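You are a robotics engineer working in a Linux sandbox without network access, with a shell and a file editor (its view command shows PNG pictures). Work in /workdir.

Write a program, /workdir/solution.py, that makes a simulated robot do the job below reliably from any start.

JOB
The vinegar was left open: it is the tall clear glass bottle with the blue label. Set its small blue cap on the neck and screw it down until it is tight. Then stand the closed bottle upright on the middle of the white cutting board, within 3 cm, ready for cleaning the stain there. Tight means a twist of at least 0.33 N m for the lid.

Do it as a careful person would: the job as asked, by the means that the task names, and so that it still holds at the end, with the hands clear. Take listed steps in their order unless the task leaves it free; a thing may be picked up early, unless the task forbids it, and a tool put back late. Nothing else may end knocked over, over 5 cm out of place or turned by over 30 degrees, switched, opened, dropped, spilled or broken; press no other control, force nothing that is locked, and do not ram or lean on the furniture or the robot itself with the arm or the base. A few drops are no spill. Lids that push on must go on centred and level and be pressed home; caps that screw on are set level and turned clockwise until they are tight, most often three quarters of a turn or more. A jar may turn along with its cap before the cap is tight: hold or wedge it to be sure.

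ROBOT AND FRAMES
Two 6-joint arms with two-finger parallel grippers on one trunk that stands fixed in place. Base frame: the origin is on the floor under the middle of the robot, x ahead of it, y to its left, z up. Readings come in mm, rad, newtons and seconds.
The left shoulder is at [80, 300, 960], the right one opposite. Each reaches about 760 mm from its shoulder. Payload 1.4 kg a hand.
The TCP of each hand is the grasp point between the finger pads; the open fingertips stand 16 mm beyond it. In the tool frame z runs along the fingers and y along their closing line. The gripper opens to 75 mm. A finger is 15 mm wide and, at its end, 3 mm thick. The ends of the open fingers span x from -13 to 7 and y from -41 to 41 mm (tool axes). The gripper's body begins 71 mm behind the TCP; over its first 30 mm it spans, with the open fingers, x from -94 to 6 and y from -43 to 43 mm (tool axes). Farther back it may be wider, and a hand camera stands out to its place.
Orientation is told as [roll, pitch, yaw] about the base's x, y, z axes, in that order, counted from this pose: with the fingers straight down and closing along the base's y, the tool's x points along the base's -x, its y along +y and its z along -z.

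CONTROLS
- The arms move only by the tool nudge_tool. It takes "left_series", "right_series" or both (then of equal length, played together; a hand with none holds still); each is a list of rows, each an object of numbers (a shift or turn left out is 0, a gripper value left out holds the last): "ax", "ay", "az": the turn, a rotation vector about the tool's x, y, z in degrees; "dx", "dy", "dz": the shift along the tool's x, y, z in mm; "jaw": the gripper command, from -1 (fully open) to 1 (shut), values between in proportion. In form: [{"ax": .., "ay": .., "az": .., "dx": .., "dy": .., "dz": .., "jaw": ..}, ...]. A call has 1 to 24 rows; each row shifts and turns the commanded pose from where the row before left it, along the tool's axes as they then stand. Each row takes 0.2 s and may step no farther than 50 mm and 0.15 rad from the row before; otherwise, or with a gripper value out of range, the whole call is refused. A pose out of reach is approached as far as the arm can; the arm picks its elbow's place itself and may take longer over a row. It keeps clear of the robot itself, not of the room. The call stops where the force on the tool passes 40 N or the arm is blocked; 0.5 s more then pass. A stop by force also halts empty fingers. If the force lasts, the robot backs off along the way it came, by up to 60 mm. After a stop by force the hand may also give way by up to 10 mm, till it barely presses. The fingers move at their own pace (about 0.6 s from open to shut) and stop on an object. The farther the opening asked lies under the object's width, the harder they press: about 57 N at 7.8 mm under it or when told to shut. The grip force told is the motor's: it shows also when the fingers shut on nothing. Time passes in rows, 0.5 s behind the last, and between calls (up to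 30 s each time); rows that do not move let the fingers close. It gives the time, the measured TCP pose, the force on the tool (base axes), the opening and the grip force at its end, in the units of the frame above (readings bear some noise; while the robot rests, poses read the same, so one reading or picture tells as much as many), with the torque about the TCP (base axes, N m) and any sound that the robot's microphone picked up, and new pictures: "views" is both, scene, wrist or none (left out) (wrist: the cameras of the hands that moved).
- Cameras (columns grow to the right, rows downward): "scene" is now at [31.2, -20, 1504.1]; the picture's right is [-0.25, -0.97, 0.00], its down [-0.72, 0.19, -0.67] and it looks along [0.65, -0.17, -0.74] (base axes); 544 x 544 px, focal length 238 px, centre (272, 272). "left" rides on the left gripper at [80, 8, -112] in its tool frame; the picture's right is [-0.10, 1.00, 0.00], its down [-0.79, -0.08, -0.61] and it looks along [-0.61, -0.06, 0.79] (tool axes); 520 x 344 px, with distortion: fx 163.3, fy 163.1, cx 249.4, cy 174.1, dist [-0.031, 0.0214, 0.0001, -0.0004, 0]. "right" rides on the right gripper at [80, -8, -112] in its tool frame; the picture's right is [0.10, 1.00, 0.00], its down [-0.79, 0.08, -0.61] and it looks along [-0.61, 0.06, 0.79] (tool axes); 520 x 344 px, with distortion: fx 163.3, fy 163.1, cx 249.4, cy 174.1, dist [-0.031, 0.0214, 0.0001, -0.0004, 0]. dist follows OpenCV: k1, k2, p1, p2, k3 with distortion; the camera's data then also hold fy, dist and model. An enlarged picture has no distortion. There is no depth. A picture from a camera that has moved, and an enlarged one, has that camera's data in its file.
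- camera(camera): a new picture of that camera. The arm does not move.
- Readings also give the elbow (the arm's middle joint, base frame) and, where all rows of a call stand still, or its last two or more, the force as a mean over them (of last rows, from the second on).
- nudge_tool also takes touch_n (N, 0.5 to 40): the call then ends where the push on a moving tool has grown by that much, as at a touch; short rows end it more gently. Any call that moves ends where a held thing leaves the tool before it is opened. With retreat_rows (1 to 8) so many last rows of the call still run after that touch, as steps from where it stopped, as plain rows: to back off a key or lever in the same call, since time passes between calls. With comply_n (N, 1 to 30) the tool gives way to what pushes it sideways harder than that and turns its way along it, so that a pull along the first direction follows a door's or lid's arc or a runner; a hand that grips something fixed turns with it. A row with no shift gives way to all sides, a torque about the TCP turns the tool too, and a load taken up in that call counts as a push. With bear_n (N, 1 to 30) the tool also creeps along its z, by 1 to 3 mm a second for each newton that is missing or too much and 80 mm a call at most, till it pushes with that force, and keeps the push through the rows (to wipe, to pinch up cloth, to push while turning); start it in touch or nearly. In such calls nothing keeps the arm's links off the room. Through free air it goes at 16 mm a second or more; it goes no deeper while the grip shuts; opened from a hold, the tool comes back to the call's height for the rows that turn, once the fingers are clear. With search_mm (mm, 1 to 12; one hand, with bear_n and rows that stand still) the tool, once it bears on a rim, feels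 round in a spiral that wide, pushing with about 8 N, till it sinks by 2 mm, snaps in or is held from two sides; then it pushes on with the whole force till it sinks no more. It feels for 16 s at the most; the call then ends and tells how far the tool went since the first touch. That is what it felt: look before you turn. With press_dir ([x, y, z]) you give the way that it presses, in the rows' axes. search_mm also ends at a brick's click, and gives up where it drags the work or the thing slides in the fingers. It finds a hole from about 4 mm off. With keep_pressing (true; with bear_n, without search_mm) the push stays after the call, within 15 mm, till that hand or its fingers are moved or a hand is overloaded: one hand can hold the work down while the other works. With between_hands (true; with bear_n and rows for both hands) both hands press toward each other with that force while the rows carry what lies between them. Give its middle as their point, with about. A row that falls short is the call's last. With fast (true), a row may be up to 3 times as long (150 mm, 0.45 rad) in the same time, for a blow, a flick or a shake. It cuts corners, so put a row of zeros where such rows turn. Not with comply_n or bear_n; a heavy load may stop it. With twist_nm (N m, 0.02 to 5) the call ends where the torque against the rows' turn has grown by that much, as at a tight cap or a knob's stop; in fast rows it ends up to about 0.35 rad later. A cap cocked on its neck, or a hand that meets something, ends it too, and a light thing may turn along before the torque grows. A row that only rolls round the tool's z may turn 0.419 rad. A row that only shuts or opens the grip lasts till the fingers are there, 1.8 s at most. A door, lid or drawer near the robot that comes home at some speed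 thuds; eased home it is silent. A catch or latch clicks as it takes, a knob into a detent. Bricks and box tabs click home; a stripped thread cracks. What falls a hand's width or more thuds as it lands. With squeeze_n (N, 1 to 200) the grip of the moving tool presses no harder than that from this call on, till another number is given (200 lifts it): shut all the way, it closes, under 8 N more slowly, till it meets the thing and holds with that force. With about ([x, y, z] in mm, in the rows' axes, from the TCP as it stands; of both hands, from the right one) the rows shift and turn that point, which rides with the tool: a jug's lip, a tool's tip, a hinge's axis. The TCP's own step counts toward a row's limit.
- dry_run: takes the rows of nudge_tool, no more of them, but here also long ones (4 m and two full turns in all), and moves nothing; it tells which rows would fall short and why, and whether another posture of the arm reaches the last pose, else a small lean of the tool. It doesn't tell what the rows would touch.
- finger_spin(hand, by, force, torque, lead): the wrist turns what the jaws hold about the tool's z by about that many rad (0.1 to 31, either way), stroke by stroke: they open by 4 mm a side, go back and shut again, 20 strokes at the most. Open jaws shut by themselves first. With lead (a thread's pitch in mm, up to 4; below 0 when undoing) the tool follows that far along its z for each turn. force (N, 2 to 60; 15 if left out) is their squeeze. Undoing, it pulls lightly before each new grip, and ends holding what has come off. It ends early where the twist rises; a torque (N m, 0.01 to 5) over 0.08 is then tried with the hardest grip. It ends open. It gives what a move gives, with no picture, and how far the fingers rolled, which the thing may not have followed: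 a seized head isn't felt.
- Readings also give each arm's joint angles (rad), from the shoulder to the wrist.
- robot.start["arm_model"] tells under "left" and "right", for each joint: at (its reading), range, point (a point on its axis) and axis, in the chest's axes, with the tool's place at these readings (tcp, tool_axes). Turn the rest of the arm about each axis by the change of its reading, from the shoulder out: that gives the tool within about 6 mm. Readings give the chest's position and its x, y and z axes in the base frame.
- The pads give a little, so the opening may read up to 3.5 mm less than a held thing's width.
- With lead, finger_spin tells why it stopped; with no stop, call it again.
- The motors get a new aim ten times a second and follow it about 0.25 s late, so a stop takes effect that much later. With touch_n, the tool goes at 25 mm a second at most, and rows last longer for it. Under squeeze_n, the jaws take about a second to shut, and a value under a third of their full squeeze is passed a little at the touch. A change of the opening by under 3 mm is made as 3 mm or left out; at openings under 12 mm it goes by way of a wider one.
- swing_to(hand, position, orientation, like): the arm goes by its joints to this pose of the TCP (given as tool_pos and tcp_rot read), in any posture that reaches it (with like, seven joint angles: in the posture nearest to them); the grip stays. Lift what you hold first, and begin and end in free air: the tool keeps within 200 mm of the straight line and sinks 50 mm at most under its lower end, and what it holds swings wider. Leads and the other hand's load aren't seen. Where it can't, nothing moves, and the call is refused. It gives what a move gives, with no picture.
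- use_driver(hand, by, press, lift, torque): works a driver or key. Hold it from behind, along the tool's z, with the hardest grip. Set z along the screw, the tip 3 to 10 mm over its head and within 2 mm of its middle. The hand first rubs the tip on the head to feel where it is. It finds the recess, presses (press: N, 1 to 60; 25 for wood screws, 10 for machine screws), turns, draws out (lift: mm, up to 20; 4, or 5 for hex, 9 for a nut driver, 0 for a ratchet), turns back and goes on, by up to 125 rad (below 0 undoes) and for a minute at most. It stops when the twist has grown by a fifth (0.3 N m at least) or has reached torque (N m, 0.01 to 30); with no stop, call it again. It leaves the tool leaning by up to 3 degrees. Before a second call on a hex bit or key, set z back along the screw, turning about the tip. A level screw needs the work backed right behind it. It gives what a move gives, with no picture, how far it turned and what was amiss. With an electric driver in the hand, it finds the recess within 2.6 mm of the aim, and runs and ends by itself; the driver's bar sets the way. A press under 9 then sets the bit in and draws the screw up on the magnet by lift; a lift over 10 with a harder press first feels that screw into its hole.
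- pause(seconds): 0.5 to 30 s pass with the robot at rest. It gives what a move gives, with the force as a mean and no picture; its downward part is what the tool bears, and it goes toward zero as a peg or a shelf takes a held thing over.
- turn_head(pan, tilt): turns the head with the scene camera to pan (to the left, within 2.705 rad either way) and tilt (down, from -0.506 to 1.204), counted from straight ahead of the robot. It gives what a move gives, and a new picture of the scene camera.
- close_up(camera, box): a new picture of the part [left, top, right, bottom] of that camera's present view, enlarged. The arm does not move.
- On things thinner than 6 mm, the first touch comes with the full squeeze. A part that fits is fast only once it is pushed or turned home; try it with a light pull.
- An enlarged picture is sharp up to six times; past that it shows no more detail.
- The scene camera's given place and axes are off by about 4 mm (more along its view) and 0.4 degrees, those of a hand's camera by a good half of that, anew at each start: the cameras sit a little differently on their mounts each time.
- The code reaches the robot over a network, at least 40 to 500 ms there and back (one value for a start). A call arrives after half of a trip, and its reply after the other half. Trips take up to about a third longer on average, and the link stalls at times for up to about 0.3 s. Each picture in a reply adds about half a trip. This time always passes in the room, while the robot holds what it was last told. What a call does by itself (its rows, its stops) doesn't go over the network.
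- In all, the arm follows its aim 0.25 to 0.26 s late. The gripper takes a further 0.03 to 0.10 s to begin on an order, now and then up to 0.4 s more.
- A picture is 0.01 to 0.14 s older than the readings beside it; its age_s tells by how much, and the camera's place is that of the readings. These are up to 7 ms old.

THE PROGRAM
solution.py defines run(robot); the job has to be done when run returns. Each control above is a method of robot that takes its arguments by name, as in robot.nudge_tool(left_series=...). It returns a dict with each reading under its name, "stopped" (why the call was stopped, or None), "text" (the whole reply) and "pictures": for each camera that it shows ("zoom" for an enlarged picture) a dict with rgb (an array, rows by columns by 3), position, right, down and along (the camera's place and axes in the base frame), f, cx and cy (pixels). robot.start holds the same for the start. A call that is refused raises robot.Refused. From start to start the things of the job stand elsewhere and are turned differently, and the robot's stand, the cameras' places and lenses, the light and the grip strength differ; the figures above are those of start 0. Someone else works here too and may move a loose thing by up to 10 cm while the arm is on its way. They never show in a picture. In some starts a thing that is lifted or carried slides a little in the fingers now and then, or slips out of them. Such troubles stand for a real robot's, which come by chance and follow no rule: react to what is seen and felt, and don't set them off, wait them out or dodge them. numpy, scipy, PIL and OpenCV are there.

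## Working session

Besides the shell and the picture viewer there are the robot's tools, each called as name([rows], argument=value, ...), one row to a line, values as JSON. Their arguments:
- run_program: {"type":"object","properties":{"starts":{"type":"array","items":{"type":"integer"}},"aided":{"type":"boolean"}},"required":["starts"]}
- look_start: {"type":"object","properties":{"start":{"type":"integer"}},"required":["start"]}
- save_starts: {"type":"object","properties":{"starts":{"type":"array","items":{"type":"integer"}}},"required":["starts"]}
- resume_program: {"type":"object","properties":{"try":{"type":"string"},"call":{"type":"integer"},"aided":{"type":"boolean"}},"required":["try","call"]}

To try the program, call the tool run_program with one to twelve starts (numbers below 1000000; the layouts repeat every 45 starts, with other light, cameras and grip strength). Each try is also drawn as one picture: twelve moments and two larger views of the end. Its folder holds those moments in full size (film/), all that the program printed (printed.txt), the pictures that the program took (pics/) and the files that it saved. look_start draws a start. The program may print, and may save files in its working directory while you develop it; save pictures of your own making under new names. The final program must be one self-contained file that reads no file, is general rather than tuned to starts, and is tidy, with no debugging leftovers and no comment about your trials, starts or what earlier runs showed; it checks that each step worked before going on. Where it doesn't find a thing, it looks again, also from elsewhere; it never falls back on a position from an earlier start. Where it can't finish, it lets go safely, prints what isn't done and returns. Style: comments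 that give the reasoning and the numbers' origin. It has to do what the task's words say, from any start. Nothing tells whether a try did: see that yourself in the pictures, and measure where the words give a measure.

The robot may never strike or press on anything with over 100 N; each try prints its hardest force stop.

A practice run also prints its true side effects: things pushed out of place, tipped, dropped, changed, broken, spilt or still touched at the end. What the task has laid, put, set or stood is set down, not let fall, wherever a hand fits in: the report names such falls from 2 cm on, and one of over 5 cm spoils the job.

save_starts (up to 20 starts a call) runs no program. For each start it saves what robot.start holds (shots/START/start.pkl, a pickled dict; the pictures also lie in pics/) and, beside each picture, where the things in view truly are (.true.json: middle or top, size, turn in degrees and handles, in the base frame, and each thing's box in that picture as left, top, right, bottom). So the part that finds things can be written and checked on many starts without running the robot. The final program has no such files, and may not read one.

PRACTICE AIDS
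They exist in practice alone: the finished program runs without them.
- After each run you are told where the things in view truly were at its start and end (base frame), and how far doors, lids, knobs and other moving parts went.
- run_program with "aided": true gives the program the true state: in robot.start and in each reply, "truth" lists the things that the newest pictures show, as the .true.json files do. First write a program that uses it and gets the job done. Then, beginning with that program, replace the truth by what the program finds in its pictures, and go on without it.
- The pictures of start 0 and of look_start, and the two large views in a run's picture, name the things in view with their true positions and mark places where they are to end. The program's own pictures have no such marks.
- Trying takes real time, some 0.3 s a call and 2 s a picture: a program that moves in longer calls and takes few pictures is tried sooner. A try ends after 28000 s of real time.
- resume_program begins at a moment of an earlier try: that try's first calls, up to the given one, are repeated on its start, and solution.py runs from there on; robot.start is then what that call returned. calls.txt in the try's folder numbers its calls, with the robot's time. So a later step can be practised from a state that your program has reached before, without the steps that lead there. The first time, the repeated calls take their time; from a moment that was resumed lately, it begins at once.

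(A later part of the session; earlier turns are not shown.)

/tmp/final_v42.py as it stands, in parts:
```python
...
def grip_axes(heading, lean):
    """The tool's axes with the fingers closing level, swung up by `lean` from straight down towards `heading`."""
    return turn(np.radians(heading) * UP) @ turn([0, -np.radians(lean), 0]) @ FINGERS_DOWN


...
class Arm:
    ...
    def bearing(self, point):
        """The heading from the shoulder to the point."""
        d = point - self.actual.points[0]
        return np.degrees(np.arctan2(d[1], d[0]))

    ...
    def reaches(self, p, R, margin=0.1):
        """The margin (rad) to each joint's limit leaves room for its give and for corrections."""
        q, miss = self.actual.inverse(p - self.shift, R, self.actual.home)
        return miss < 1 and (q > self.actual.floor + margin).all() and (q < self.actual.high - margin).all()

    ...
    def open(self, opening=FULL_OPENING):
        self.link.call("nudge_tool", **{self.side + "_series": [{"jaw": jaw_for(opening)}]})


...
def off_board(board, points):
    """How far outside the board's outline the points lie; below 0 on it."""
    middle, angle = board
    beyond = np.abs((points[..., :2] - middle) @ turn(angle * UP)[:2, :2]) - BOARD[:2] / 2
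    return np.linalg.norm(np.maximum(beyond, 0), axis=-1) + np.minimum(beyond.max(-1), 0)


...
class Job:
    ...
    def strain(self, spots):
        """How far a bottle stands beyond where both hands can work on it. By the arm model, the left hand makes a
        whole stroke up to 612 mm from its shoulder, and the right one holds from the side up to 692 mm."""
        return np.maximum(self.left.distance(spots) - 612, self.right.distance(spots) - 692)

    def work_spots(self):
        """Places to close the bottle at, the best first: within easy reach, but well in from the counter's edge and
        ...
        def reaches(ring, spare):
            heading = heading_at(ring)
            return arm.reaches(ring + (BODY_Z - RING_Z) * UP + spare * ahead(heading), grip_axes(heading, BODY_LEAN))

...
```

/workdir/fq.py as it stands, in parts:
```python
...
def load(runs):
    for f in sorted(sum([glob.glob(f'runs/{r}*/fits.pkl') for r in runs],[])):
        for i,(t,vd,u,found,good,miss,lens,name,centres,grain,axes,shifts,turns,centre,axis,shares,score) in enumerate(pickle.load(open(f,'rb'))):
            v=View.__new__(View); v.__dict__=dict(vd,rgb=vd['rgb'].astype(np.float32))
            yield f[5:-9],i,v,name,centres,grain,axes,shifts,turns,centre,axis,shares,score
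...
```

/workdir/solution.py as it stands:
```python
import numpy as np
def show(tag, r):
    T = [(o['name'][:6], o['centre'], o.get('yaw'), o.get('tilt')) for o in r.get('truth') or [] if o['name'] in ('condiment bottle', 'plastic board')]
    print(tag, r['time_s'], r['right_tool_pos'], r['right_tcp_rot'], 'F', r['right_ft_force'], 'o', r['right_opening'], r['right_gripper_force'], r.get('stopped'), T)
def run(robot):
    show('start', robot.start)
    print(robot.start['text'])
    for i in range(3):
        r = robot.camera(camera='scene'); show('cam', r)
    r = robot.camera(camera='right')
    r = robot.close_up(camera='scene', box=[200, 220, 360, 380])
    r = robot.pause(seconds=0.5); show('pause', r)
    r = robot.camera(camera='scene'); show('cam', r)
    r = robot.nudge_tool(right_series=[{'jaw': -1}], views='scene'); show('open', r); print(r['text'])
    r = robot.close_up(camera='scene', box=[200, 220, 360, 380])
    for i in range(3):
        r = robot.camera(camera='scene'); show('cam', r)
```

```bash
cd /workdir && cp /tmp/final_v42.py solution.py && for f in $(grep -l "slipped\|left the tool" runs/0[2-4]*/log.txt); do echo "== $f"; grep -n -B3 -A4 "^SETBACK.*\(slipped\|left the tool\)" $f | grep -v "^--\|CK\|_left\|left_" | cut -c1-230 | grep -v "^[0-9]*-[0-9]* [0-9]*s l \[3" | head -24; done | head -220
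```

```text
== runs/029_start5/log.txt
79-chest axes: [[1.0, 0.0, 0.0], [0.0, 1.0, 0.0], [0.0, 0.0, 1.0]]
80-head pan, tilt: [-0.051, 0.749]
81-stopped (left hand): the held thing left the tool; the commanded pose is now the measured one
83-   TRUE setback ('con', [647.0, 82.0, 966.0], -3.0, 0) ('lid', [645.0, 268.0, 859.0], -73.0, 0) ('pla', [682.0, -170.0, 855.0], -96.0, 0)
85-62 73s l [ 627.   81. 1196.] h-21 l116 e [-6.4  2.5 35. ] a [-2.6 -7.3  0.1] ld 4.9 Fz -2.4 Tz -0.02 o 0.0  
86-63 74s l [ 629.   80. 1185.] h-21 l113 e [-3.8  1.  23.6] a [-1.8 -4.5  0.1] ld 3.3 Fz -0.1 Tz -0.02 o 0.0  
136-chest axes: [[1.0, 0.0, 0.0], [0.0, 1.0, 0.0], [0.0, 0.0, 1.0]]
137-head pan, tilt: [-0.051, 0.749]
138-stopped (left hand): the held thing left the tool; the commanded pose is now the measured one
140-   TRUE setback ('con', [619.0, 79.0, 966.0], -3.0, 0) ('lid', [645.0, 268.0, 859.0], -73.0, 0) ('pla', [682.0, -170.0, 855.0], -96.0, 0)
142-96 112s l [ 606.   87. 1185.] h-21 l113 e [-5.3  2.8 38.3] a [-3.  -7.6  0.1] ld 5.4 Fz -0.6 Tz -0.01 o 0.0  
143-97 112s l [ 608.   86. 1176.] h-21 l111 e [-3.6  1.4 29.3] a [-2.2 -5.7  0. ] ld 3.6 Fz -1.0 Tz -0.01 o 0.0  
== runs/030_start12/log.txt
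28-27 35s l [ 718.   36. 1048.] h-22 l93 e [-0.2 -0.1  0.4] a [-0.1 -0.  -0. ] ld -0.0 Fz 0.5 Tz -0.02 o 27.6   
29-   TRUE took bottle ('con', [713.0, 36.0, 966.0], -173.0, 0) ('lid', [620.0, 130.0, 859.0], -90.0, 0) ('pla', [625.0, -252.0, 855.0], 78.0, 0)
30-29 36s l [ 716.   36. 1119.] h-22 l100 e [-2.1 -0.  55.9] a [-2.8 -6.9 -0.1] ld 5.9 Fz -2.7 Tz -0.01 o 26.2   
32-   TRUE setback ('con', [713.0, 36.0, 966.0], -173.0, 0) ('lid', [620.0, 130.0, 859.0], -90.0, 0) ('pla', [625.0, -252.0, 855.0], 78.0, 0)
34-open left 74.8 [ 708.5   39.7 1166.3] 
35-32 38s l [ 709.   40. 1166.] h-22 l107 e [ 0.  -0.1 -0.3] a [-0.  0. -0.] ld -0.0 Fz 0.3 Tz 0.0 o 74.8   
== runs/030_start14/log.txt
259-chest axes: [[1.0, 0.0, 0.0], [0.0, 1.0, 0.0], [0.0, 0.0, 1.0]]
260-head pan, tilt: [-0.051, 0.75]
261-stopped (right hand): the held thing left the tool; the commanded pose is now the measured one
263-   TRUE setback ('con', [577.0, 18.0, 967.0], -35.0, 0) ('lid', [576.0, 18.0, 1078.0], -11.0, 0) ('pla', [608.0, -230.0, 855.0], 75.0, 0)
265-open right 74.9 [ 593.8   29.3 1062.5] 
266-214 335s r [ 594.   29. 1063.] h41 l83 e [-0.  -0.   0.1] a [ 0. -0. -0.] ld 0.0 Fz 0.0 Tz 0.05 o 74.9   
311-chest axes: [[1.0, 0.0, 0.0], [0.0, 1.0, 0.0], [0.0, 0.0, 1.0]]
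312-head pan, tilt: [-0.051, 0.75]
313-stopped (right hand): the held thing left the tool; the commanded pose is now the measured one
315-   TRUE setback ('con', [578.0, 12.0, 967.0], -34.0, 0) ('lid', [578.0, 13.0, 1078.0], -10.0, 1) ('pla', [608.0, -230.0, 855.0], 75.0, 0)
317-open right 74.9 [ 594.1   23.8 1062.6] 
318-244 385s r [ 594.   23. 1062.] h40 l83 e [ 0.2 -0.8 -0.4] a [-0.   0.2  0.1] ld 0.1 Fz -0.9 Tz -0.01 o 74.9   
== runs/030_start8/log.txt
274-chest axes: [[1.0, 0.0, 0.0], [0.0, 1.0, 0.0], [0.0, 0.0, 1.0]]
275-head pan, tilt: [-0.052, 0.75]
276-stopped (right hand): the held thing left the tool; the commanded pose is now the measured one
278-   TRUE setback ('con', [586.0, 70.0, 967.0], -36.0, 0) ('lid', [586.0, 70.0, 1078.0], 7.0, 0) ('pla', [605.0, -254.0, 855.0], -102.0, 0)
280-open right 75.1 [ 616.2   93.2 1053.5] 
281-231 287s r [ 617.   94. 1054.] h45 l85 e [0.3 0.4 0.6] a [ 0.1 -0.1  0. ] ld 0.1 Fz 0.3 Tz 0.0 o 75.1   
326-chest axes: [[1.0, 0.0, 0.0], [0.0, 1.0, 0.0], [0.0, 0.0, 1.0]]
327-head pan, tilt: [-0.052, 0.75]
328-stopped (right hand): the held thing left the tool; the commanded pose is now the measured one
330-   TRUE setback ('con', [585.0, 68.0, 967.0], -30.0, 0) ('lid', [585.0, 68.0, 1078.0], 12.0, 0) ('pla', [605.0, -254.0, 855.0], -102.0, 0)
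332-open right 75.1 [ 610.    87.3 1074.4] 
333-261 328s r [ 610.   87. 1074.] h45 l84 e [ 0.1 -0.2  0. ] a [ 0.  0. -0.] ld 0.0 Fz -1.0 Tz -0.01 o 75.1   
== runs/031_start20/log.txt
237-chest axes: [[1.0, 0.0, 0.0], [0.0, 1.0, 0.0], [0.0, 0.0, 1.0]]
238-head pan, tilt: [-0.049, 0.75]
239-stopped (right hand): the held thing left the tool; the commanded pose is now the measured one
241-   TRUE setback ('con', [597.0, 73.0, 967.0], -65.0, 0) ('lid', [597.0, 72.0, 1078.0], 1.0, 0) ('pla', [629.0, -232.0, 855.0], 90.0, 0)
243-open right 74.9 [ 609.    82.  1081.4] 
244-194 229s r [ 609.   82. 1081.] h44 l85 e [-0.2  0.3 -0. ] a [-0. -0.  0.] ld 0.0 Fz 0.4 Tz 0.01 o 74.9   
== runs/032_start2002/log.txt
221-   TRUE took bottle ('con', [594.0, 79.0, 966.0], 155.0, 0) ('lid', [594.0, 79.0, 1078.0], 2.0, 0) ('pla', [665.0, -176.0, 855.0], -91.0, 0)
222-194 279s r [603.  83. 945.] h45 l70 e [ 1.2 -2.3 -9.1] a [-0.3  0.4 -0.2] ld 6.1 Fz -11.3 Tz -0.04 o 64.0   
223-195 280s r [ 613.   95. 1033.] h45 l81 e [11.2  9.  78.9] a [ 6.  -9.2  0.1] ld 6.6 Fz -1.3 Tz 0.0 o 55.6   
225-   TRUE setback ('con', [591.0, 77.0, 967.0], 153.0, 0) ('lid', [591.0, 77.0, 1078.0], 0.0, 0) ('pla', [665.0, -176.0, 855.0], -91.0, 0)
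227-open right 74.8 [ 613.3   99.3 1048.4] 
228-198 283s r [ 613.  100. 1048.] h46 l84 e [-0.2  0.3 -0.3] a [ 0.  0. -0.] ld 0.1 Fz 0.1 Tz 0.0 o 74.8   
254-225 325s r [601.  81. 976.] h45 l70 e [ 0.1 -0.   1.1] a [ 0.  0. -0.] ld 7.4 Fz -11.1 Tz 0.01 o 63.6   
255-   TRUE lifted ('con', [592.0, 75.0, 997.0], 153.0, 1) ('lid', [594.0, 76.0, 1108.0], -1.0, 1) ('pla', [665.0, -176.0, 855.0], -91.0, 0)
256-227 326s r [ 618.   52. 1006.] h42 l76 e [ 7.3  3.  31.6] a [ 2.7 -4.7 -0.3] ld 7.4 Fz -5.8 Tz 0.01 o 65.2   
258-   TRUE setback ('con', [602.0, 43.0, 967.0], 152.0, 0) ('lid', [602.0, 43.0, 1078.0], -1.0, 0) ('pla', [665.0, -176.0, 855.0], -91.0, 0)
260-open right 74.6 [ 623.4   54.2 1062. ] 
261-230 329s r [ 624.   55. 1064.] h41 l85 e [0.8 0.5 2. ] a [ 0.2 -0.5  0. ] ld 0.1 Fz 0.7 Tz 0.0 o 74.6   
== runs/032_start37/log.txt
245-chest axes: [[1.0, 0.0, 0.0], [0.0, 1.0, 0.0], [0.0, 0.0, 1.0]]
246-head pan, tilt: [-0.051, 0.75]
247-stopped (right hand): the held thing left the tool; the commanded pose is now the measured one
249-   TRUE setback ('con', [570.0, -3.0, 968.0], -55.0, 3) ('lid', [573.0, -7.0, 1078.0], -1.0, 3) ('pla', [636.0, -269.0, 855.0], -82.0, 0)
251-open right 74.8 [ 599.6    4.8 1061. ] 
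252-199 274s r [ 599.    5. 1061.] h39 l83 e [-0.2  0.5 -0. ] a [-0.  -0.   0.1] ld 0.1 Fz 0.1 Tz 0.01 o 74.8   
== runs/032_start38/log.txt
31-30 53s l [ 666.   63. 1057.] h-21 l92 e [ 0.1 -0.8 -5.9] a [0.5 0.7 0. ] ld 6.7 Fz -9.0 Tz -0.02 o 25.8   
32-31 54s l [ 667.   65. 1058.] h-21 l93 e [ 0.5  1.2 -4.2] a [0.3 0.5 0.1] ld 6.9 Fz -8.5 Tz 0.04 o 25.8   
33-32 56s l [ 665.   63. 1112.] h-21 l99 e [-1.2 -0.2 42.1] a [-2.2 -5.8 -0. ] ld 7.1 Fz -4.9 Tz 0.01 o 27.1   
35-   TRUE setback ('con', [676.0, 64.0, 966.0], -64.0, 0) ('lid', [620.0, 230.0, 859.0], -90.0, 0) ('pla', [640.0, -203.0, 855.0], 78.0, 0)
37-open left 75.0 [ 656.5   65.8 1176.4] 
38-35 59s l [ 657.   67. 1175.] h-21 l109 e [ 0.2  0.8 -0.9] a [ 0.   0.1 -0. ] ld 0.0 Fz 0.3 Tz -0.02 o 75.0   
== runs/033_start202/log.txt
223-chest axes: [[1.0, 0.0, 0.0], [0.0, 1.0, 0.0001], [0.0, -0.0001, 1.0]]
224-head pan, tilt: [-0.051, 0.75]
225-stopped (right hand): the held thing left the tool; the commanded pose is now the measured one
228-open right 74.5 [ 600.4   89.8 1026.8] 
229-179 230s r [ 600.   90. 1027.] h45 l82 e [-0.2  0.2 -0. ] a [-0. -0.  0.] ld 0.0 Fz -0.1 Tz 0.0 o 74.5   
230-open left 74.9 [320.6 401.4 979.1] 
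== runs/033_start303/log.txt
47-chest axes: [[1.0, 0.0, 0.0], [0.0, 1.0, 0.0], [0.0, 0.0, 1.0]]
48-head pan, tilt: [-0.052, 0.752]
49-stopped (left hand): the held thing left the tool; the commanded pose is now the measured one
52-open left 74.9 [ 666.7   45.8 1144.2] 
53-30 49s l [ 667.   46. 1144.] h-22 l105 e [0. 0. 0.] a [0. 0. 0.] ld 0.1 Fz 0.9 Tz 0.02 o 74.9   
54-open left 74.9 [ 666.7   45.8 1144.2] 
== runs/033_start505/log.txt
31-30 39s l [ 660.  157. 1058.] h-14 l92 e [-0.3  0.1 -3.9] a [0.3 0.8 0.1] ld 6.9 Fz -10.1 Tz -0.03 o 27.0   
32-31 40s l [ 659.  157. 1067.] h-14 l93 e [-0.4 -0.3 -1.6] a [ 0.1  0.6 -0.3] ld 7.1 Fz -11.7 Tz 0.06 o 27.0   
33-32 41s l [ 637.  139. 1140.] h-16 l105 e [-6.3  2.7 71.7] a [ -3.1 -11.2   0.4] ld 7.1 Fz -1.5 Tz -0.04 o 18.3   
36-open left 75.0 [ 634.   139.1 1162.2] 
37-34 43s l [ 634.  139. 1163.] h-16 l108 e [-0.2  0.1  0.9] a [-0.1 -0.2  0. ] ld 0.1 Fz -1.1 Tz -0.01 o 75.0   
38-open left 75.0 [ 633.8  139.9 1162.6] 
== runs/035_start46/log.txt
252-chest axes: [[1.0, 0.0, 0.0], [0.0, 1.0, 0.0], [0.0, 0.0, 1.0]]
253-head pan, tilt: [-0.051, 0.75]
254-stopped (right hand): the held thing left the tool; the commanded pose is now the measured one
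256-   TRUE setback ('con', [527.0, -22.0, 977.0], -98.0, 2) ('lid', [527.0, -18.0, 1088.0], -19.0, 2) ('pla', [588.0, -198.0, 855.0], -101.0, 0)
258-open right 75.0 [ 533.4   -9.1 1036.3] 
259-205 284s r [ 532.   -7. 1036.] h42 l81 e [-1.7  2.5 -0.1] a [0.1 0.1 0.6] ld 0.2 Fz 0.5 Tz 0.04 o 75.0   
== runs/036_start46/log.txt
41-chest axes: [[1.0, 0.0, 0.0], [0.0, 1.0, 0.0], [0.0, 0.0, 1.0]]
42-head pan, tilt: [-0.051, 0.75]
43-stopped (right hand): the held thing left the tool; the commanded pose is now the measured one
45-   TRUE setback ('con', [524.0, -23.0, 977.0], -95.0, 1) ('lid', [524.0, -21.0, 1088.0], -17.0, 1) ('pla', [588.0, -198.0, 855.0], -101.0, 0)
47-  carry on? [ 533.94   -9.22 1028.7 ] 43.0 17.82215594205411
48-STOP time_s: 287.8
66-chest axes: [[1.0, 0.0, 0.0], [0.0, 1.0, 0.0], [0.0, 0.0, 1.0]]
67-head pan, tilt: [-0.051, 0.75]
68-stopped (right hand): the held thing left the tool; the commanded pose is now the measured one
70-  carry on? [ 534.63   -5.39 1063.46] 27.8 21.714166236256375
71-210 290s r [ 534.   -5. 1067.] h42 l81 e [ -0.8   0.1 -11.4] a [-0.6  1.5  0. ] ld 6.1 Fz -13.1 Tz 0.1 o 27.8   
72-211 291s r [ 534.   -6. 1079.] h42 l83 e [-0.6 -0.5  0.9] a [-0.  -0.2  0.1] ld 6.7 Fz -7.3 Tz -0.02 o 27.8   
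73-212 292s r [ 534.   -6. 1094.] h42 l83 e [-0.3 -0.5 -0.7] a [ 0.1  0.4 -0. ] ld 6.6 Fz -10.8 Tz 0.02 o 27.8   
== runs/037_start47/log.txt
295-chest axes: [[1.0, 0.0, 0.0], [0.0, 1.0, 0.0], [0.0, 0.0, 1.0]]
296-head pan, tilt: [-0.052, 0.752]
297-stopped (right hand): the held thing left the tool; the commanded pose is now the measured one
299-   TRUE setback ('con', [598.0, 72.0, 967.0], -59.0, 1) ('lid', [596.0, 71.0, 1078.0], 4.0, 1) ('pla', [626.0, -203.0, 855.0], 108.0, 0)
301-  carry on? [ 612.56   79.2  1053.89] 27.4 125.05396117235068
302-241 363s r [ 611.   77. 1059.] h44 l80 e [ -1.8  -1.8 -10. ] a [-0.8  1.2 -0. ] ld 5.9 Fz -12.3 Tz -0.01 o 27.2   
== runs/037_start49/log.txt
54-chest axes: [[1.0, 0.0, 0.0], [0.0, 1.0, 0.0], [0.0, 0.0, 1.0]]
55-head pan, tilt: [-0.049, 0.75]
56-stopped (left hand): the held thing left the tool; the commanded pose is now the measured one
58-   TRUE setback ('con', [556.0, 25.0, 966.0], 75.0, 0) ('lid', [570.0, 130.0, 859.0], -90.0, 0) ('pla', [567.0, -228.0, 855.0], -101.0, 0)
60-  carry on? [ 562.69   23.62 1137.58] 0.0 98.20059291015502
61-open left 74.5 [ 562.7   24.  1138.1] 
== runs/037_start50/log.txt
66-chest axes: [[1.0, 0.0, 0.0], [0.0, 1.0, 0.0], [0.0, 0.0, 1.0]]
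67-head pan, tilt: [-0.051, 0.75]
68-stopped (left hand): the held thing left the tool; the commanded pose is now the measured one
70-   TRUE setback ('con', [664.0, 71.0, 966.0], -4.0, 0) ('lid', [670.0, 180.0, 859.0], -90.0, 0) ('pla', [682.0, -170.0, 855.0], -96.0, 0)
72-  carry on? [ 664.32   79.98 1171.98] 0.0 90.48138729970387
73-open left 74.7 [ 664.2   79.7 1171.8] 
== runs/037_start52/log.txt
85-chest axes: [[1.0, 0.0, 0.0], [0.0, 1.0, 0.0], [0.0, 0.0, 1.0]]
86-head pan, tilt: [-0.051, 0.752]
87-stopped (left hand): the held thing left the tool; the commanded pose is now the measured one
89-   TRUE setback ('con', [659.0, 39.0, 966.0], 142.0, 0) ('pla', [640.0, -180.0, 855.0], -90.0, 0) ('lid', [564.0, 309.0, 859.0], -78.0, 0)
91-  carry on? [ 637.19   50.07 1164.05] 0.0 83.56627388025964
92-open left 75.1 [ 637.4   50.2 1162.3] 
143-chest axes: [[1.0, 0.0, 0.0], [0.0, 1.0, 0.0], [0.0, 0.0, 1.0]]
144-head pan, tilt: [-0.051, 0.752]
145-stopped (left hand): the held thing left the tool; the commanded pose is now the measured one
147-   TRUE setback ('con', [643.0, 47.0, 966.0], 140.0, 0) ('pla', [640.0, -180.0, 855.0], -90.0, 0) ('lid', [564.0, 309.0, 859.0], -78.0, 0)
149-  carry on? [ 627.13   57.55 1166.51] 0.0 91.03955347572969
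150-open left 74.8 [ 627.4   57.3 1164.2] 
== runs/040_start4503/log.txt
246-chest axes: [[1.0, 0.0, 0.0], [0.0, 1.0, 0.0], [0.0, 0.0, 1.0]]
247-head pan, tilt: [-0.051, 0.749]
248-stopped (right hand): the held thing left the tool; the commanded pose is now the measured one
251-  carry on? [ 630.34   87.49 1071.79] 28.2 121.34657087747306
252-open right 75.0 [ 629.8   87.5 1070.9] 
253-197 291s r [ 630.   88. 1071.] h43 l83 e [ 0.1 -0.   0.3] a [ 0.1 -0.  -0.1] ld 0.0 Fz -1.5 Tz 0.02 o 75.0   
278-222 332s r [621.  71. 947.] h43 l69 e [-0.5 -2.4 -7.6] a [-0.5  0.9 -0.4] ld 7.0 Fz -6.6 Tz -0.02 o 64.4   
279-223 334s r [622.  74. 956.] h44 l70 e [0.3 1.1 1.6] a [ 0.  -0.3  0.1] ld 7.4 Fz -8.8 Tz 0.0 o 64.4   
280-224 334s r [ 633.   78. 1074.] h43 l84 e [11.6  4.9 99. ] a [  7.2 -11.8   0. ] ld 7.3 Fz 1.1 Tz 0.0 o 55.2   
283-  carry on? [ 632.3    78.68 1079.67] 29.0 112.34585630801588
284-open right 75.0 [ 632.3   79.1 1080. ] 
285-227 338s r [ 632.   80. 1079.] h43 l85 e [-0.1  0.8 -0.8] a [-0.1  0.1 -0. ] ld 0.1 Fz 0.0 Tz 0.06 o 75.0   
```

```bash
cd /workdir && cat > solution.py <<'EOF'
def run(robot):
    r = robot.start
    T = [(o['name'][:6], o['centre'], o.get('yaw'), o.get('tilt')) for o in r.get('truth') or [] if o['name'] in ('condiment bottle', 'plastic board')]
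    print(r['time_s'], r['right_tool_pos'], r['right_tcp_rot'], 'F', r['right_ft_force'], 'o', r['right_opening'], r['right_gripper_force'], r.get('stopped'), T)
EOF
cat > hd.py <<'EOF'
import pickle, glob, json, numpy as np, importlib.util
spec = importlib.util.spec_from_file_location('s', '/tmp/final_v42.py'); s = importlib.util.module_from_spec(spec); spec.loader.exec_module(s)
class Rb: pass
for n in range(45):
    r = Rb(); r.start = pickle.load(open(f'shots/{n}/start.pkl', 'rb'))
    T = json.load(open(sorted(glob.glob(f'shots/{n}/pics/*scene*.true.json'))[0]))
    T = T if isinstance(T, list) else T.get('things', T)
    get = lambda name: next((o for o in T if o['name'] == name), None)
    b, bo = get('plastic board'), get('condiment bottle')
    if b is None: print(n, 'no board'); continue
    job = s.Job(r); job.board = np.array(b['centre'][:2]), np.radians((b['yaw'] - 90 + 90) % 180 - 90)
    job.ring = np.r_[bo['centre'][:2], 1066]
    workable = job.strain(job.ring) < 0
    a = job.ring if workable else job.work_spots()[0]
    g = np.r_[job.board[0], 1066]
    path = np.linspace(a, g, 200); d = s.off_board(job.board, path)
    c = path[np.abs(d - 15).argmin()]
    nrm = np.degrees(np.arctan2(*[(s.off_board(job.board, c + e) - s.off_board(job.board, c - e)) for e in (np.array([0, 1., 0]), np.array([1., 0, 0]))]))
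    arm = job.right
    def lowest(p, z):
        ok = [h for h in range(-50, 50, 5) if arm.reaches(np.r_[p[:2], z], s.grip_axes(h, 70), 0.15)]
        return min(ok) if ok else None
    print(n, 'edge', job.edge, 'from', a[:2].round(), 'goal', g[:2], 'turn %.0f' % np.degrees(job.board[1]), 'd0 %.0f' % d[0], 'normal %.0f want %.0f' % (nrm, nrm - 90), 'band %.0f' % (((d > -5) & (d < 33)).mean() * np.linalg.norm(a - g)),
          'lowest', lowest(a, 938), lowest(c, 973), lowest(g, 949), 'bearing %.0f' % arm.bearing(c))
print(arm.actual.low, arm.actual.high)
EOF
python3 hd.py
```

```text
0 edge 512.0 from [592.  84.] goal [ 658. -350.] turn 4 d0 288 normal 94 want 4 band 40 lowest -10 -50 -50 bearing 11
1 edge 460.0 from [546.  32.] goal [ 588. -198.] turn -11 d0 68 normal 79 want -11 band 41 lowest -30 -35 -50 bearing 29
2 edge 512.0 from [600.  72.] goal [ 626. -203.] turn 18 d0 120 normal 108 want 18 band 39 lowest -10 -30 -50 bearing 26
3 edge 560.0 from [616.  84.] goal [ 678. -205.] turn -22 d0 118 normal 123 want 33 band 49 lowest -5 -20 -45 bearing 26
4 edge 458.0 from [540.  31.] goal [ 567. -228.] turn -11 d0 99 normal 79 want -11 band 40 lowest -30 -40 -50 bearing 26
5 edge 562.0 from [618.  84.] goal [ 682. -170.] turn -6 d0 96 normal 84 want -6 band 41 lowest -5 -15 -40 bearing 27
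6 edge 456.0 from [520.  38.] goal [ 590. -180.] turn 0 d0 68 normal 90 want 0 band 40 lowest -30 -35 -50 bearing 31
7 edge 508.0 from [596.  84.] goal [ 640. -180.] turn 0 d0 114 normal 90 want 0 band 37 lowest -10 -25 -50 bearing 27
8 edge 516.0 from [596.  84.] goal [ 605. -254.] turn -12 d0 179 normal 78 want -12 band 39 lowest -10 -40 -50 bearing 22
9 edge 512.0 from [592.  84.] goal [ 657. -203.] turn 9 d0 144 normal 99 want 9 band 38 lowest -10 -30 -50 bearing 25
10 edge 464.0 from [592.  84.] goal [ 590. -180.] turn 0 d0 114 normal 90 want 0 band 37 lowest -10 -30 -50 bearing 28
11 edge 512.0 from [598. 112.] goal [ 610. -263.] turn 10 d0 221 normal 100 want 10 band 39 lowest 0 -40 -50 bearing 20
12 edge 514.0 from [594.  84.] goal [ 625. -252.] turn -12 d0 172 normal 78 want -12 band 40 lowest -10 -40 -50 bearing 22
13 edge 460.0 from [588.  68.] goal [ 551. -287.] turn 10 d0 193 normal 100 want 10 band 39 lowest -15 -50 -50 bearing 20
14 edge 512.0 from [592.  84.] goal [ 608. -230.] turn -15 d0 149 normal 75 want -15 band 39 lowest -10 -35 -50 bearing 24
15 edge 472.0 from [534. 102.] goal [ 605. -138.] turn 3 d0 93 normal 93 want 3 band 39 lowest -15 -25 -50 bearing 33
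16 edge 516.0 from [596.  84.] goal [ 668. -190.] turn -5 d0 117 normal 85 want -5 band 40 lowest -10 -25 -45 bearing 26
17 edge 448.0 from [584.  60.] goal [ 565. -293.] turn 19 d0 182 normal 109 want 19 band 41 lowest -20 -45 -50 bearing 20
18 edge 508.0 from [596.  84.] goal [ 597. -217.] turn 6 d0 149 normal 96 want 6 band 38 lowest -10 -35 -50 bearing 25
19 edge 464.0 from [592.  84.] goal [ 554. -121.] turn 0 d0 55 normal 90 want 0 band 39 lowest -10 -20 -50 bearing 33
20 edge 460.0 from [588.  68.] goal [ 629. -232.] turn 0 d0 150 normal 90 want 0 band 38 lowest -15 -35 -50 bearing 23
21 edge 510.0 from [590.  84.] goal [ 587. -270.] turn -3 d0 204 normal 87 want -3 band 37 lowest -10 -45 -50 bearing 20
22 edge 514.0 from [594.  84.] goal [ 665. -176.] turn -1 d0 109 normal 89 want -1 band 39 lowest -10 -25 -45 bearing 27
23 edge 454.0 from [600.  53.] goal [ 590. -180.] turn 0 d0 83 normal 90 want 0 band 38 lowest -15 -30 -50 bearing 28
24 edge 564.0 from [620.  84.] goal [ 709. -296.] turn -4 d0 224 normal 86 want -4 band 39 lowest -5 -35 -50 bearing 16
25 edge 506.0 from [564.  53.] goal [ 626. -156.] turn 0 d0 59 normal 90 want 0 band 39 lowest -20 -25 -50 bearing 31
26 edge 560.0 from [616.  84.] goal [ 665. -174.] turn 8 d0 112 normal 98 want 8 band 37 lowest -5 -20 -45 bearing 27
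27 edge 568.0 from [624.  84.] goal [ 698. -286.] turn 9 d0 227 normal 99 want 9 band 38 lowest -5 -35 -50 bearing 16
28 edge 564.0 from [603.  33.] goal [ 690. -180.] turn 0 d0 63 normal 90 want 0 band 40 lowest -20 -25 -40 bearing 27
29 edge 504.0 from [592.  84.] goal [ 601. -122.] turn -12 d0 50 normal 78 want -12 band 39 lowest -10 -15 -45 bearing 33
30 edge 504.0 from [592.  84.] goal [ 620. -226.] turn 23 d0 146 normal 113 want 23 band 39 lowest -10 -35 -50 bearing 24
31 edge 506.0 from [570. 124.] goal [626. -83.] turn -7 d0 49 normal 83 want -7 band 41 lowest -5 -10 -35 bearing 37
32 edge 464.0 from [584.  60.] goal [ 568. -355.] turn 0 d0 265 normal 90 want 0 band 37 lowest -20 -50 -50 bearing 12
33 edge 512.0 from [592.  84.] goal [ 618. -222.] turn -15 d0 139 normal 75 want -15 band 41 lowest -10 -35 -50 bearing 25
34 edge 462.0 from [552. 111.] goal [ 574. -240.] turn -28 d0 174 normal 85 want -5 band 40 lowest -10 -40 -50 bearing 27
35 edge 504.0 from [592.  76.] goal [ 665. -232.] turn 5 d0 163 normal 95 want 5 band 38 lowest -15 -35 -50 bearing 22
36 edge 516.0 from [594.  91.] goal [ 640. -130.] turn 0 d0 71 normal 90 want 0 band 38 lowest -10 -15 -40 bearing 32
37 edge 518.0 from [590.  76.] goal [ 636. -269.] turn 8 d0 198 normal 98 want 8 band 38 lowest -15 -40 -50 bearing 19
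38 edge 500.0 from [588.  68.] goal [ 640. -203.] turn -12 d0 105 normal 78 want -12 band 41 lowest -15 -30 -50 bearing 27
39 edge 450.0 from [586.  92.] goal [ 581. -244.] turn 16 d0 172 normal 106 want 16 band 40 lowest -10 -40 -50 bearing 24
40 edge 508.0 from [596.  84.] goal [ 663. -240.] turn -2 d0 171 normal 88 want -2 band 40 lowest -10 -35 -50 bearing 22
41 edge 502.0 from [590.  76.] goal [ 614. -177.] turn 1 d0 103 normal 91 want 1 band 38 lowest -15 -30 -50 bearing 28
42 edge 520.0 from [592.  84.] goal [ 614. -181.] turn 6 d0 116 normal 96 want 6 band 37 lowest -10 -30 -50 bearing 28
43 edge 510.0 from [597.  69.] goal [ 609. -203.] turn 7 d0 121 normal 97 want 7 band 38 lowest -15 -30 -50 bearing 26
44 edge 506.0 from [594.  84.] goal [ 623. -120.] turn 11 d0 56 normal 101 want 11 band 37 lowest -10 -15 -45 bearing 33
[-2.58309 -1.53589  0.03491 -1.53589  0.03491 -2.05949] [3.01942 2.05949 3.05433 1.53589 3.10669 2.05949]
```

resume_program(try="042_start4529", call=182, aided=true)

```text
start 4529: the program ran to its end; ended at 275 s after 0 calls; force stops 0; side effects: vinegar bottle tipped; vinegar bottle was dropped, not set down; picture: runs/044_start4529/film.png
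truly, at the start (base frame, mm): condiment bottle middle [692.0, 113.0, 966.0], turned 31.0 degrees; board top [601.0, -122.0, 861.0], turned -102.0 degrees; lid middle [620.0, 230.0, 859.0], turned -90.0 degrees; plastic board middle [601.0, -122.0, 855.0], turned -102.0 degrees
truly, at the end (base frame, mm): condiment bottle middle [588.0, 63.0, 975.0], turned 26.0 degrees; board top [601.0, -122.0, 861.0], turned -102.0 degrees; lid middle [595.0, 76.0, 1086.0], turned -2.0 degrees; plastic board middle [601.0, -122.0, 855.0], turned -102.0 degrees; mug middle [860.0, 30.0, 897.0], turned 110.0 degrees; teaspoon middle [940.0, 90.0, 857.0], turned -5.0 degrees; lunch plate middle [900.0, -170.0, 862.0], turned -90.0 degrees; tumbler middle [1000.0, 20.0, 896.0], turned -90.0 degrees
truly, parts that move: kettle switch turns from 0 (shut) to 14 (open) degrees: 0 at the start, 0 to 0 on the way, 0 at the end; top drawer unit drawer slides from 0 (shut) to 663 (open) mm: 0 at the start, 0 to 0 on the way, 0 at the end; right pot cupboard door turns from 0 (shut) to 108 (open) degrees: 0 at the start, 0 to 0 on the way, 0 at the end
274.7 [587.0, 59.1, 993.5] [-0.175, -1.279, 0.906] F [9.0, 8.0, -7.6] o 66.3 0.7 None [('condim', [582.0, 54.0, 977.0], 23.0, 2), ('plasti', [601.0, -122.0, 855.0], -102.0, 0)]
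```

```bash
cd /workdir && cp /tmp/final_v42.py solution.py && cat /tmp/ed.py && sed -n 196,345p src/p4_job.py && cat fz1.py && grep "== CK" runs/040_start450[0-5]/log.txt
```

```text
import re
def sub(f,a,b,n=1):
    s=open(f).read(); assert s.count(a)>=1,(f,a); assert n==0 or s.count(a)==n,(f,a,s.count(a)); open(f,'w').write(s.replace(a,b))
def between(f,a,b,new):
    s=open(f).read(); i=s.index(a); j=s.index(b,i) if b else len(s); open(f,'w').write(s[:i]+new+s[j:])
V,A,S,J='src/p1_view.py','src/p2_arm.py','src/p3_scene.py','src/p4_job.py'
            arm.sight(ring_shape, self.ring, spread)

    def take_bottle(self, arm, headings, lean, height, width, short=-5):
        """Grips the bottle `height` over its foot, from the first heading that comes within `short` of its axis.
        Gives that heading."""
        p = self.ring + (height - RING_Z) * UP
        lookout = p + max(138 - height, 0) * UP  # from any lower, the gripper hides the ring

        def way_in():
            for heading in headings:
                if arm.reaches(p - short * ahead(heading), grip_axes(heading, lean)):
                    return heading, grip_axes(heading, lean), ahead(heading)
            raise Setback(f"the bottle is out of the {arm.side} hand's reach")

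        # Head camera and arm may disagree by 30 mm, so the first look is from a safe way off.
        heading, R, forward = way_in()
        arm.move(lookout - 135 * forward, R, opening=FULL_OPENING)
        arm.calibrate()
        self.sight_bottle(arm, 32)
        heading, R, forward = way_in()
        arm.place(lookout - 80 * forward, R)
        arm.look()
        self.sight_bottle(arm, 10)
        # The open fingers pass the body with under 5 mm a side: line up with their tips 9 mm from it, then go slowly.
        arm.place(p - (BODY_R + 16 + 9) * forward, R)
        if np.linalg.norm(arm.move(p + 2 * forward, R, step=12)) > 14:
            raise Setback("the hand did not get round the bottle")
        arm.grip(BOTTLE_SQUEEZE)
        if not arm.holds(width, 8):
            raise Setback("the bottle is not between the fingers")
        arm.relax()
        tr(self.link, 'took bottle')  # DBG
        return heading

    def carry(self, arm, shift, rise, swing):
        """Lifts the gripped bottle by `rise`, moves it by `shift` while the hand swings round it, and sets it down.
        It is glass, so it stays as low as the way allows."""
        (p, R), empty, opening = arm.pose(), arm.load, arm.read("opening")
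        arm.load += 0.85 * BOTTLE_WEIGHT  # a little too little, or it would be jerked up
        self.bound_for = p + shift

        def bring(point, axes, within=np.inf):
            self.lifted = arm, empty, point, axes
            for _ in range(8):
                sag = -arm.heave(point, axes)[2]
                # Rid of its load, the hand springs up by 80 mm, and the fingers close on the narrower part.
                if sag < -30 or abs(arm.read("opening") - opening) > 6:
                    raise Setback("the bottle slipped from the fingers")
                if within < np.inf:
                    arm.bear(0.6 * np.clip(sag, -15, 15))
                if abs(sag) < within:
                    return
            raise Setback("the bottle does not follow the hand")

        bring(p + 15 * UP, R, within=5)
        bring(p + rise * UP, R, within=5)
        tr(self.link, 'lifted')  # DBG
        steps = int(np.linalg.norm(shift[:2]) / 35) + 1  # short ones, so that the height is kept right
        for share in np.arange(1, steps + 1) / steps:
            axes = turn(np.radians(share * swing) * UP) @ R
            bring(p + share * shift * [1, 1, 0] + rise * UP, axes, within=7)
        tr(self.link, 'carried')  # DBG
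        for height in np.linspace(rise - shift[2], -4, 4)[1:]:
            bring(p + shift + height * UP, axes)
        tr(self.link, 'lowered')  # DBG
        self.set_down()

    def carry_on(self):
        """After a slip, the fingers mostly close on the bottle again, higher up. Astride the board's edge it would
        topple when they open, so from there it is carried on with that grip."""
        if self.lifted is None:
            return
        arm, empty = self.lifted[:2]
        self.link.call("pause", seconds=0.5)  # for the hand to come to rest
        p, end = arm.pose()[0], self.bound_for
        log('  carry on?', p, arm.read("opening"), off_board(self.board, p))  # DBG
        # The bottle's axis may be 20 mm from the TCP by now.
        if arm.read("opening") > MOUTH_R and (FUZZ.get('edge') or -20 < off_board(self.board, p) < BODY_R + 20):  # DBG
#FINAL        if arm.read("opening") > MOUTH_R and -20 < off_board(self.board, p) < BODY_R + 20:
            arm.load = empty
            self.carry(arm, (end - p) * [1, 1, 0], BOARD[2] + 20, arm.bearing(end) - arm.bearing(p))

    def set_down(self):
        """Hands the bottle's weight over to what is under it, a quarter at a time. A bottle that is still in the
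        air sinks until it stands."""
        arm, empty, goal, R = self.lifted
        p = arm.pose()[0]
        if p[2] - goal[2] > 30 or arm.read("opening") < MOUTH_R:
            # It has slipped out and stands already: open first, lest the fingers drag it over.
            arm.open()
            arm.load = empty
            arm.heave(*arm.pose())
        else:
            for load in np.linspace(arm.load, empty, 5)[1:]:
                arm.load = load
                arm.heave(p - 2 * UP, R)
            arm.relax()
        self.lifted = None
        tr(self.link, 'set down')  # DBG

    def withdraw(self, arm):
        """Lets go, draws back along the fingers until they are clear of the bottle, and rests. A cap that is not on
        the thread would fall, so it is lifted clear and kept."""
        if arm is self.left and self.cap_lean is not None:
            p, R = arm.pose()
            arm.move(p + 35 * UP, R, step=10)
        else:
            arm.open()
        p, R = arm.pose()
        if p[0] > self.edge - 60:
            back = -unit(R[:, 2] * [1, 1, 0])
            arm.move(p + 70 * back + 8 * UP, R, step=15)
            arm.move(p + 140 * back + max(COUNTER + 140 - p[2], 8) * UP, R)
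        self.rest(arm)

    def fetch(self, spot):
        """Moves the bottle along the counter by its neck, with the nearer hand."""
        ck(self, 'fetch %s' % spot)  # DBG
        # The right arm has to cross the board, so the left one is given 30 mm.
        arm = self.left if self.left.distance(self.ring) < self.right.distance(self.ring) + 30 else self.right
        # The fingertips stand 16 mm beyond the TCP, so they hold the neck even from 8 mm short.
        heading = self.take_bottle(arm, [arm.bearing(self.ring)], NECK_LEAN, NECK_Z, 2 * NECK_R, short=8)
        # The hand flexes by 6 mm and its height is sure to 7; the cap, if it is in the way, is 18 mm high.
        crosses = self.passes_cap(spot) or off_board(self.board, np.linspace(self.ring, spot, 20)).min() < BODY_R + 7
        self.carry(arm, spot - self.ring, 22 + 18 * crosses, arm.bearing(spot) - heading)
        self.withdraw(arm)

    def deliver(self):
        """Stands the closed bottle on the middle of the board."""
        ck(self, 'deliver')  # DBG
        arm, goal = self.right, np.r_[self.board[0], COUNTER + BOARD[2] + RING_Z]

        def heading_at(ring):
            return arm.bearing(ring) + 10  # a little from the right, out of the head camera's way

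        def reaches(ring, spare):
            heading = heading_at(ring)
            return arm.reaches(ring + (BODY_Z - RING_Z) * UP + spare * ahead(heading), grip_axes(heading, BODY_LEAN))

        if not reaches(goal, -12):
            raise Setback("the middle of the board is out of reach")
        if not reaches(self.ring, 15):
            return self.fetch(self.free_spot())
        headings = [heading_at(self.ring), arm.bearing(self.ring)]
        heading = self.take_bottle(arm, headings, BODY_LEAN, BODY_Z, 2 * BODY_R)
        self.carry(arm, goal - self.ring, goal[2] - self.ring[2] + 24, heading_at(goal) - heading)
        self.withdraw(arm)

    # ---- the cap


import sys as _sys
def fuzz(link):
    if 'plan' not in FUZZ:
        rng=np.random.default_rng(int(np.asarray(link.robot.start['pictures']['scene']['rgb']).sum())); FUZZ['rng']=rng
        opts={'seat_cap':16,'stroke':36,'regrip':16,'pick_cap':12,'take_bottle':22,'carry':16,'check_cap_home':3}
        names=rng.choice(list(opts),3,replace=False,p=np.array([3,3,2,2,1,2,1])/14)
        FUZZ['plan']={str(n):int(rng.integers(1,opts[n]+1)) for n in names}; FUZZ['edge']=True; log('FUZZ',FUZZ['plan'])
        FUZZ['moves']=[str(x) for x in rng.choice(['ring','cap','none'],1)]
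    f=_sys._getframe(); st=[]
    while f: st.append(f.f_code.co_name); f=f.f_back
    if 'let_go' in st or 'tr' in st: return
    for n in list(FUZZ['plan']):
        if n in st:
            FUZZ['plan'][n]-=1
            if FUZZ['plan'][n]==0:
                del FUZZ['plan'][n]; raise Setback('FUZZ in '+'<'.join(st[2:6]))
_survey=Job.survey
def survey(self):
    _survey(self)
    if FUZZ.get('moves'):
        m=FUZZ['moves'].pop(); rng=FUZZ['rng']; d=rng.uniform(30,80)*ahead(rng.uniform(0,360))
        if m!='none': setattr(self,m,getattr(self,m)+d); log('FUZZ moved',m,d)
Job.survey=survey
runs/040_start4500/log.txt:== CK fetch [ 582.   44. 1066.] call 15
runs/040_start4500/log.txt:== CK close call 53
runs/040_start4500/log.txt:== CK pick call 63
runs/040_start4500/log.txt:== CK seated call 93
runs/040_start4500/log.txt:== CK deliver call 167
runs/040_start4500/log.txt:== CK deliver call 217
runs/040_start4501/log.txt:== CK close call 15
runs/040_start4501/log.txt:== CK pick call 25
runs/040_start4501/log.txt:== CK seated call 54
runs/040_start4501/log.txt:== CK deliver call 132
runs/040_start4502/log.txt:== CK close call 15
runs/040_start4502/log.txt:== CK pick call 25
runs/040_start4502/log.txt:== CK seated call 57
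runs/040_start4502/log.txt:== CK deliver call 134
runs/040_start4503/log.txt:== CK fetch [ 618.   84. 1066.] call 15
runs/040_start4503/log.txt:== CK close call 50
runs/040_start4503/log.txt:== CK pick call 60
runs/040_start4503/log.txt:== CK seated call 89
runs/040_start4503/log.txt:== CK deliver call 179
runs/040_start4503/log.txt:== CK setback call 194
runs/040_start4503/log.txt:== CK deliver call 207
runs/040_start4503/log.txt:== CK setback call 224
runs/040_start4503/log.txt:== CK deliver call 236
runs/040_start4504/log.txt:== CK close call 15
runs/040_start4504/log.txt:== CK pick call 26
runs/040_start4504/log.txt:== CK seated call 55
runs/040_start4504/log.txt:== CK deliver call 134
runs/040_start4505/log.txt:== CK fetch [ 612.   52. 1066.] call 15
runs/040_start4505/log.txt:== CK close call 47
runs/040_start4505/log.txt:== CK pick call 62
runs/040_start4505/log.txt:== CK seated call 92
runs/040_start4505/log.txt:== CK deliver call 186
```

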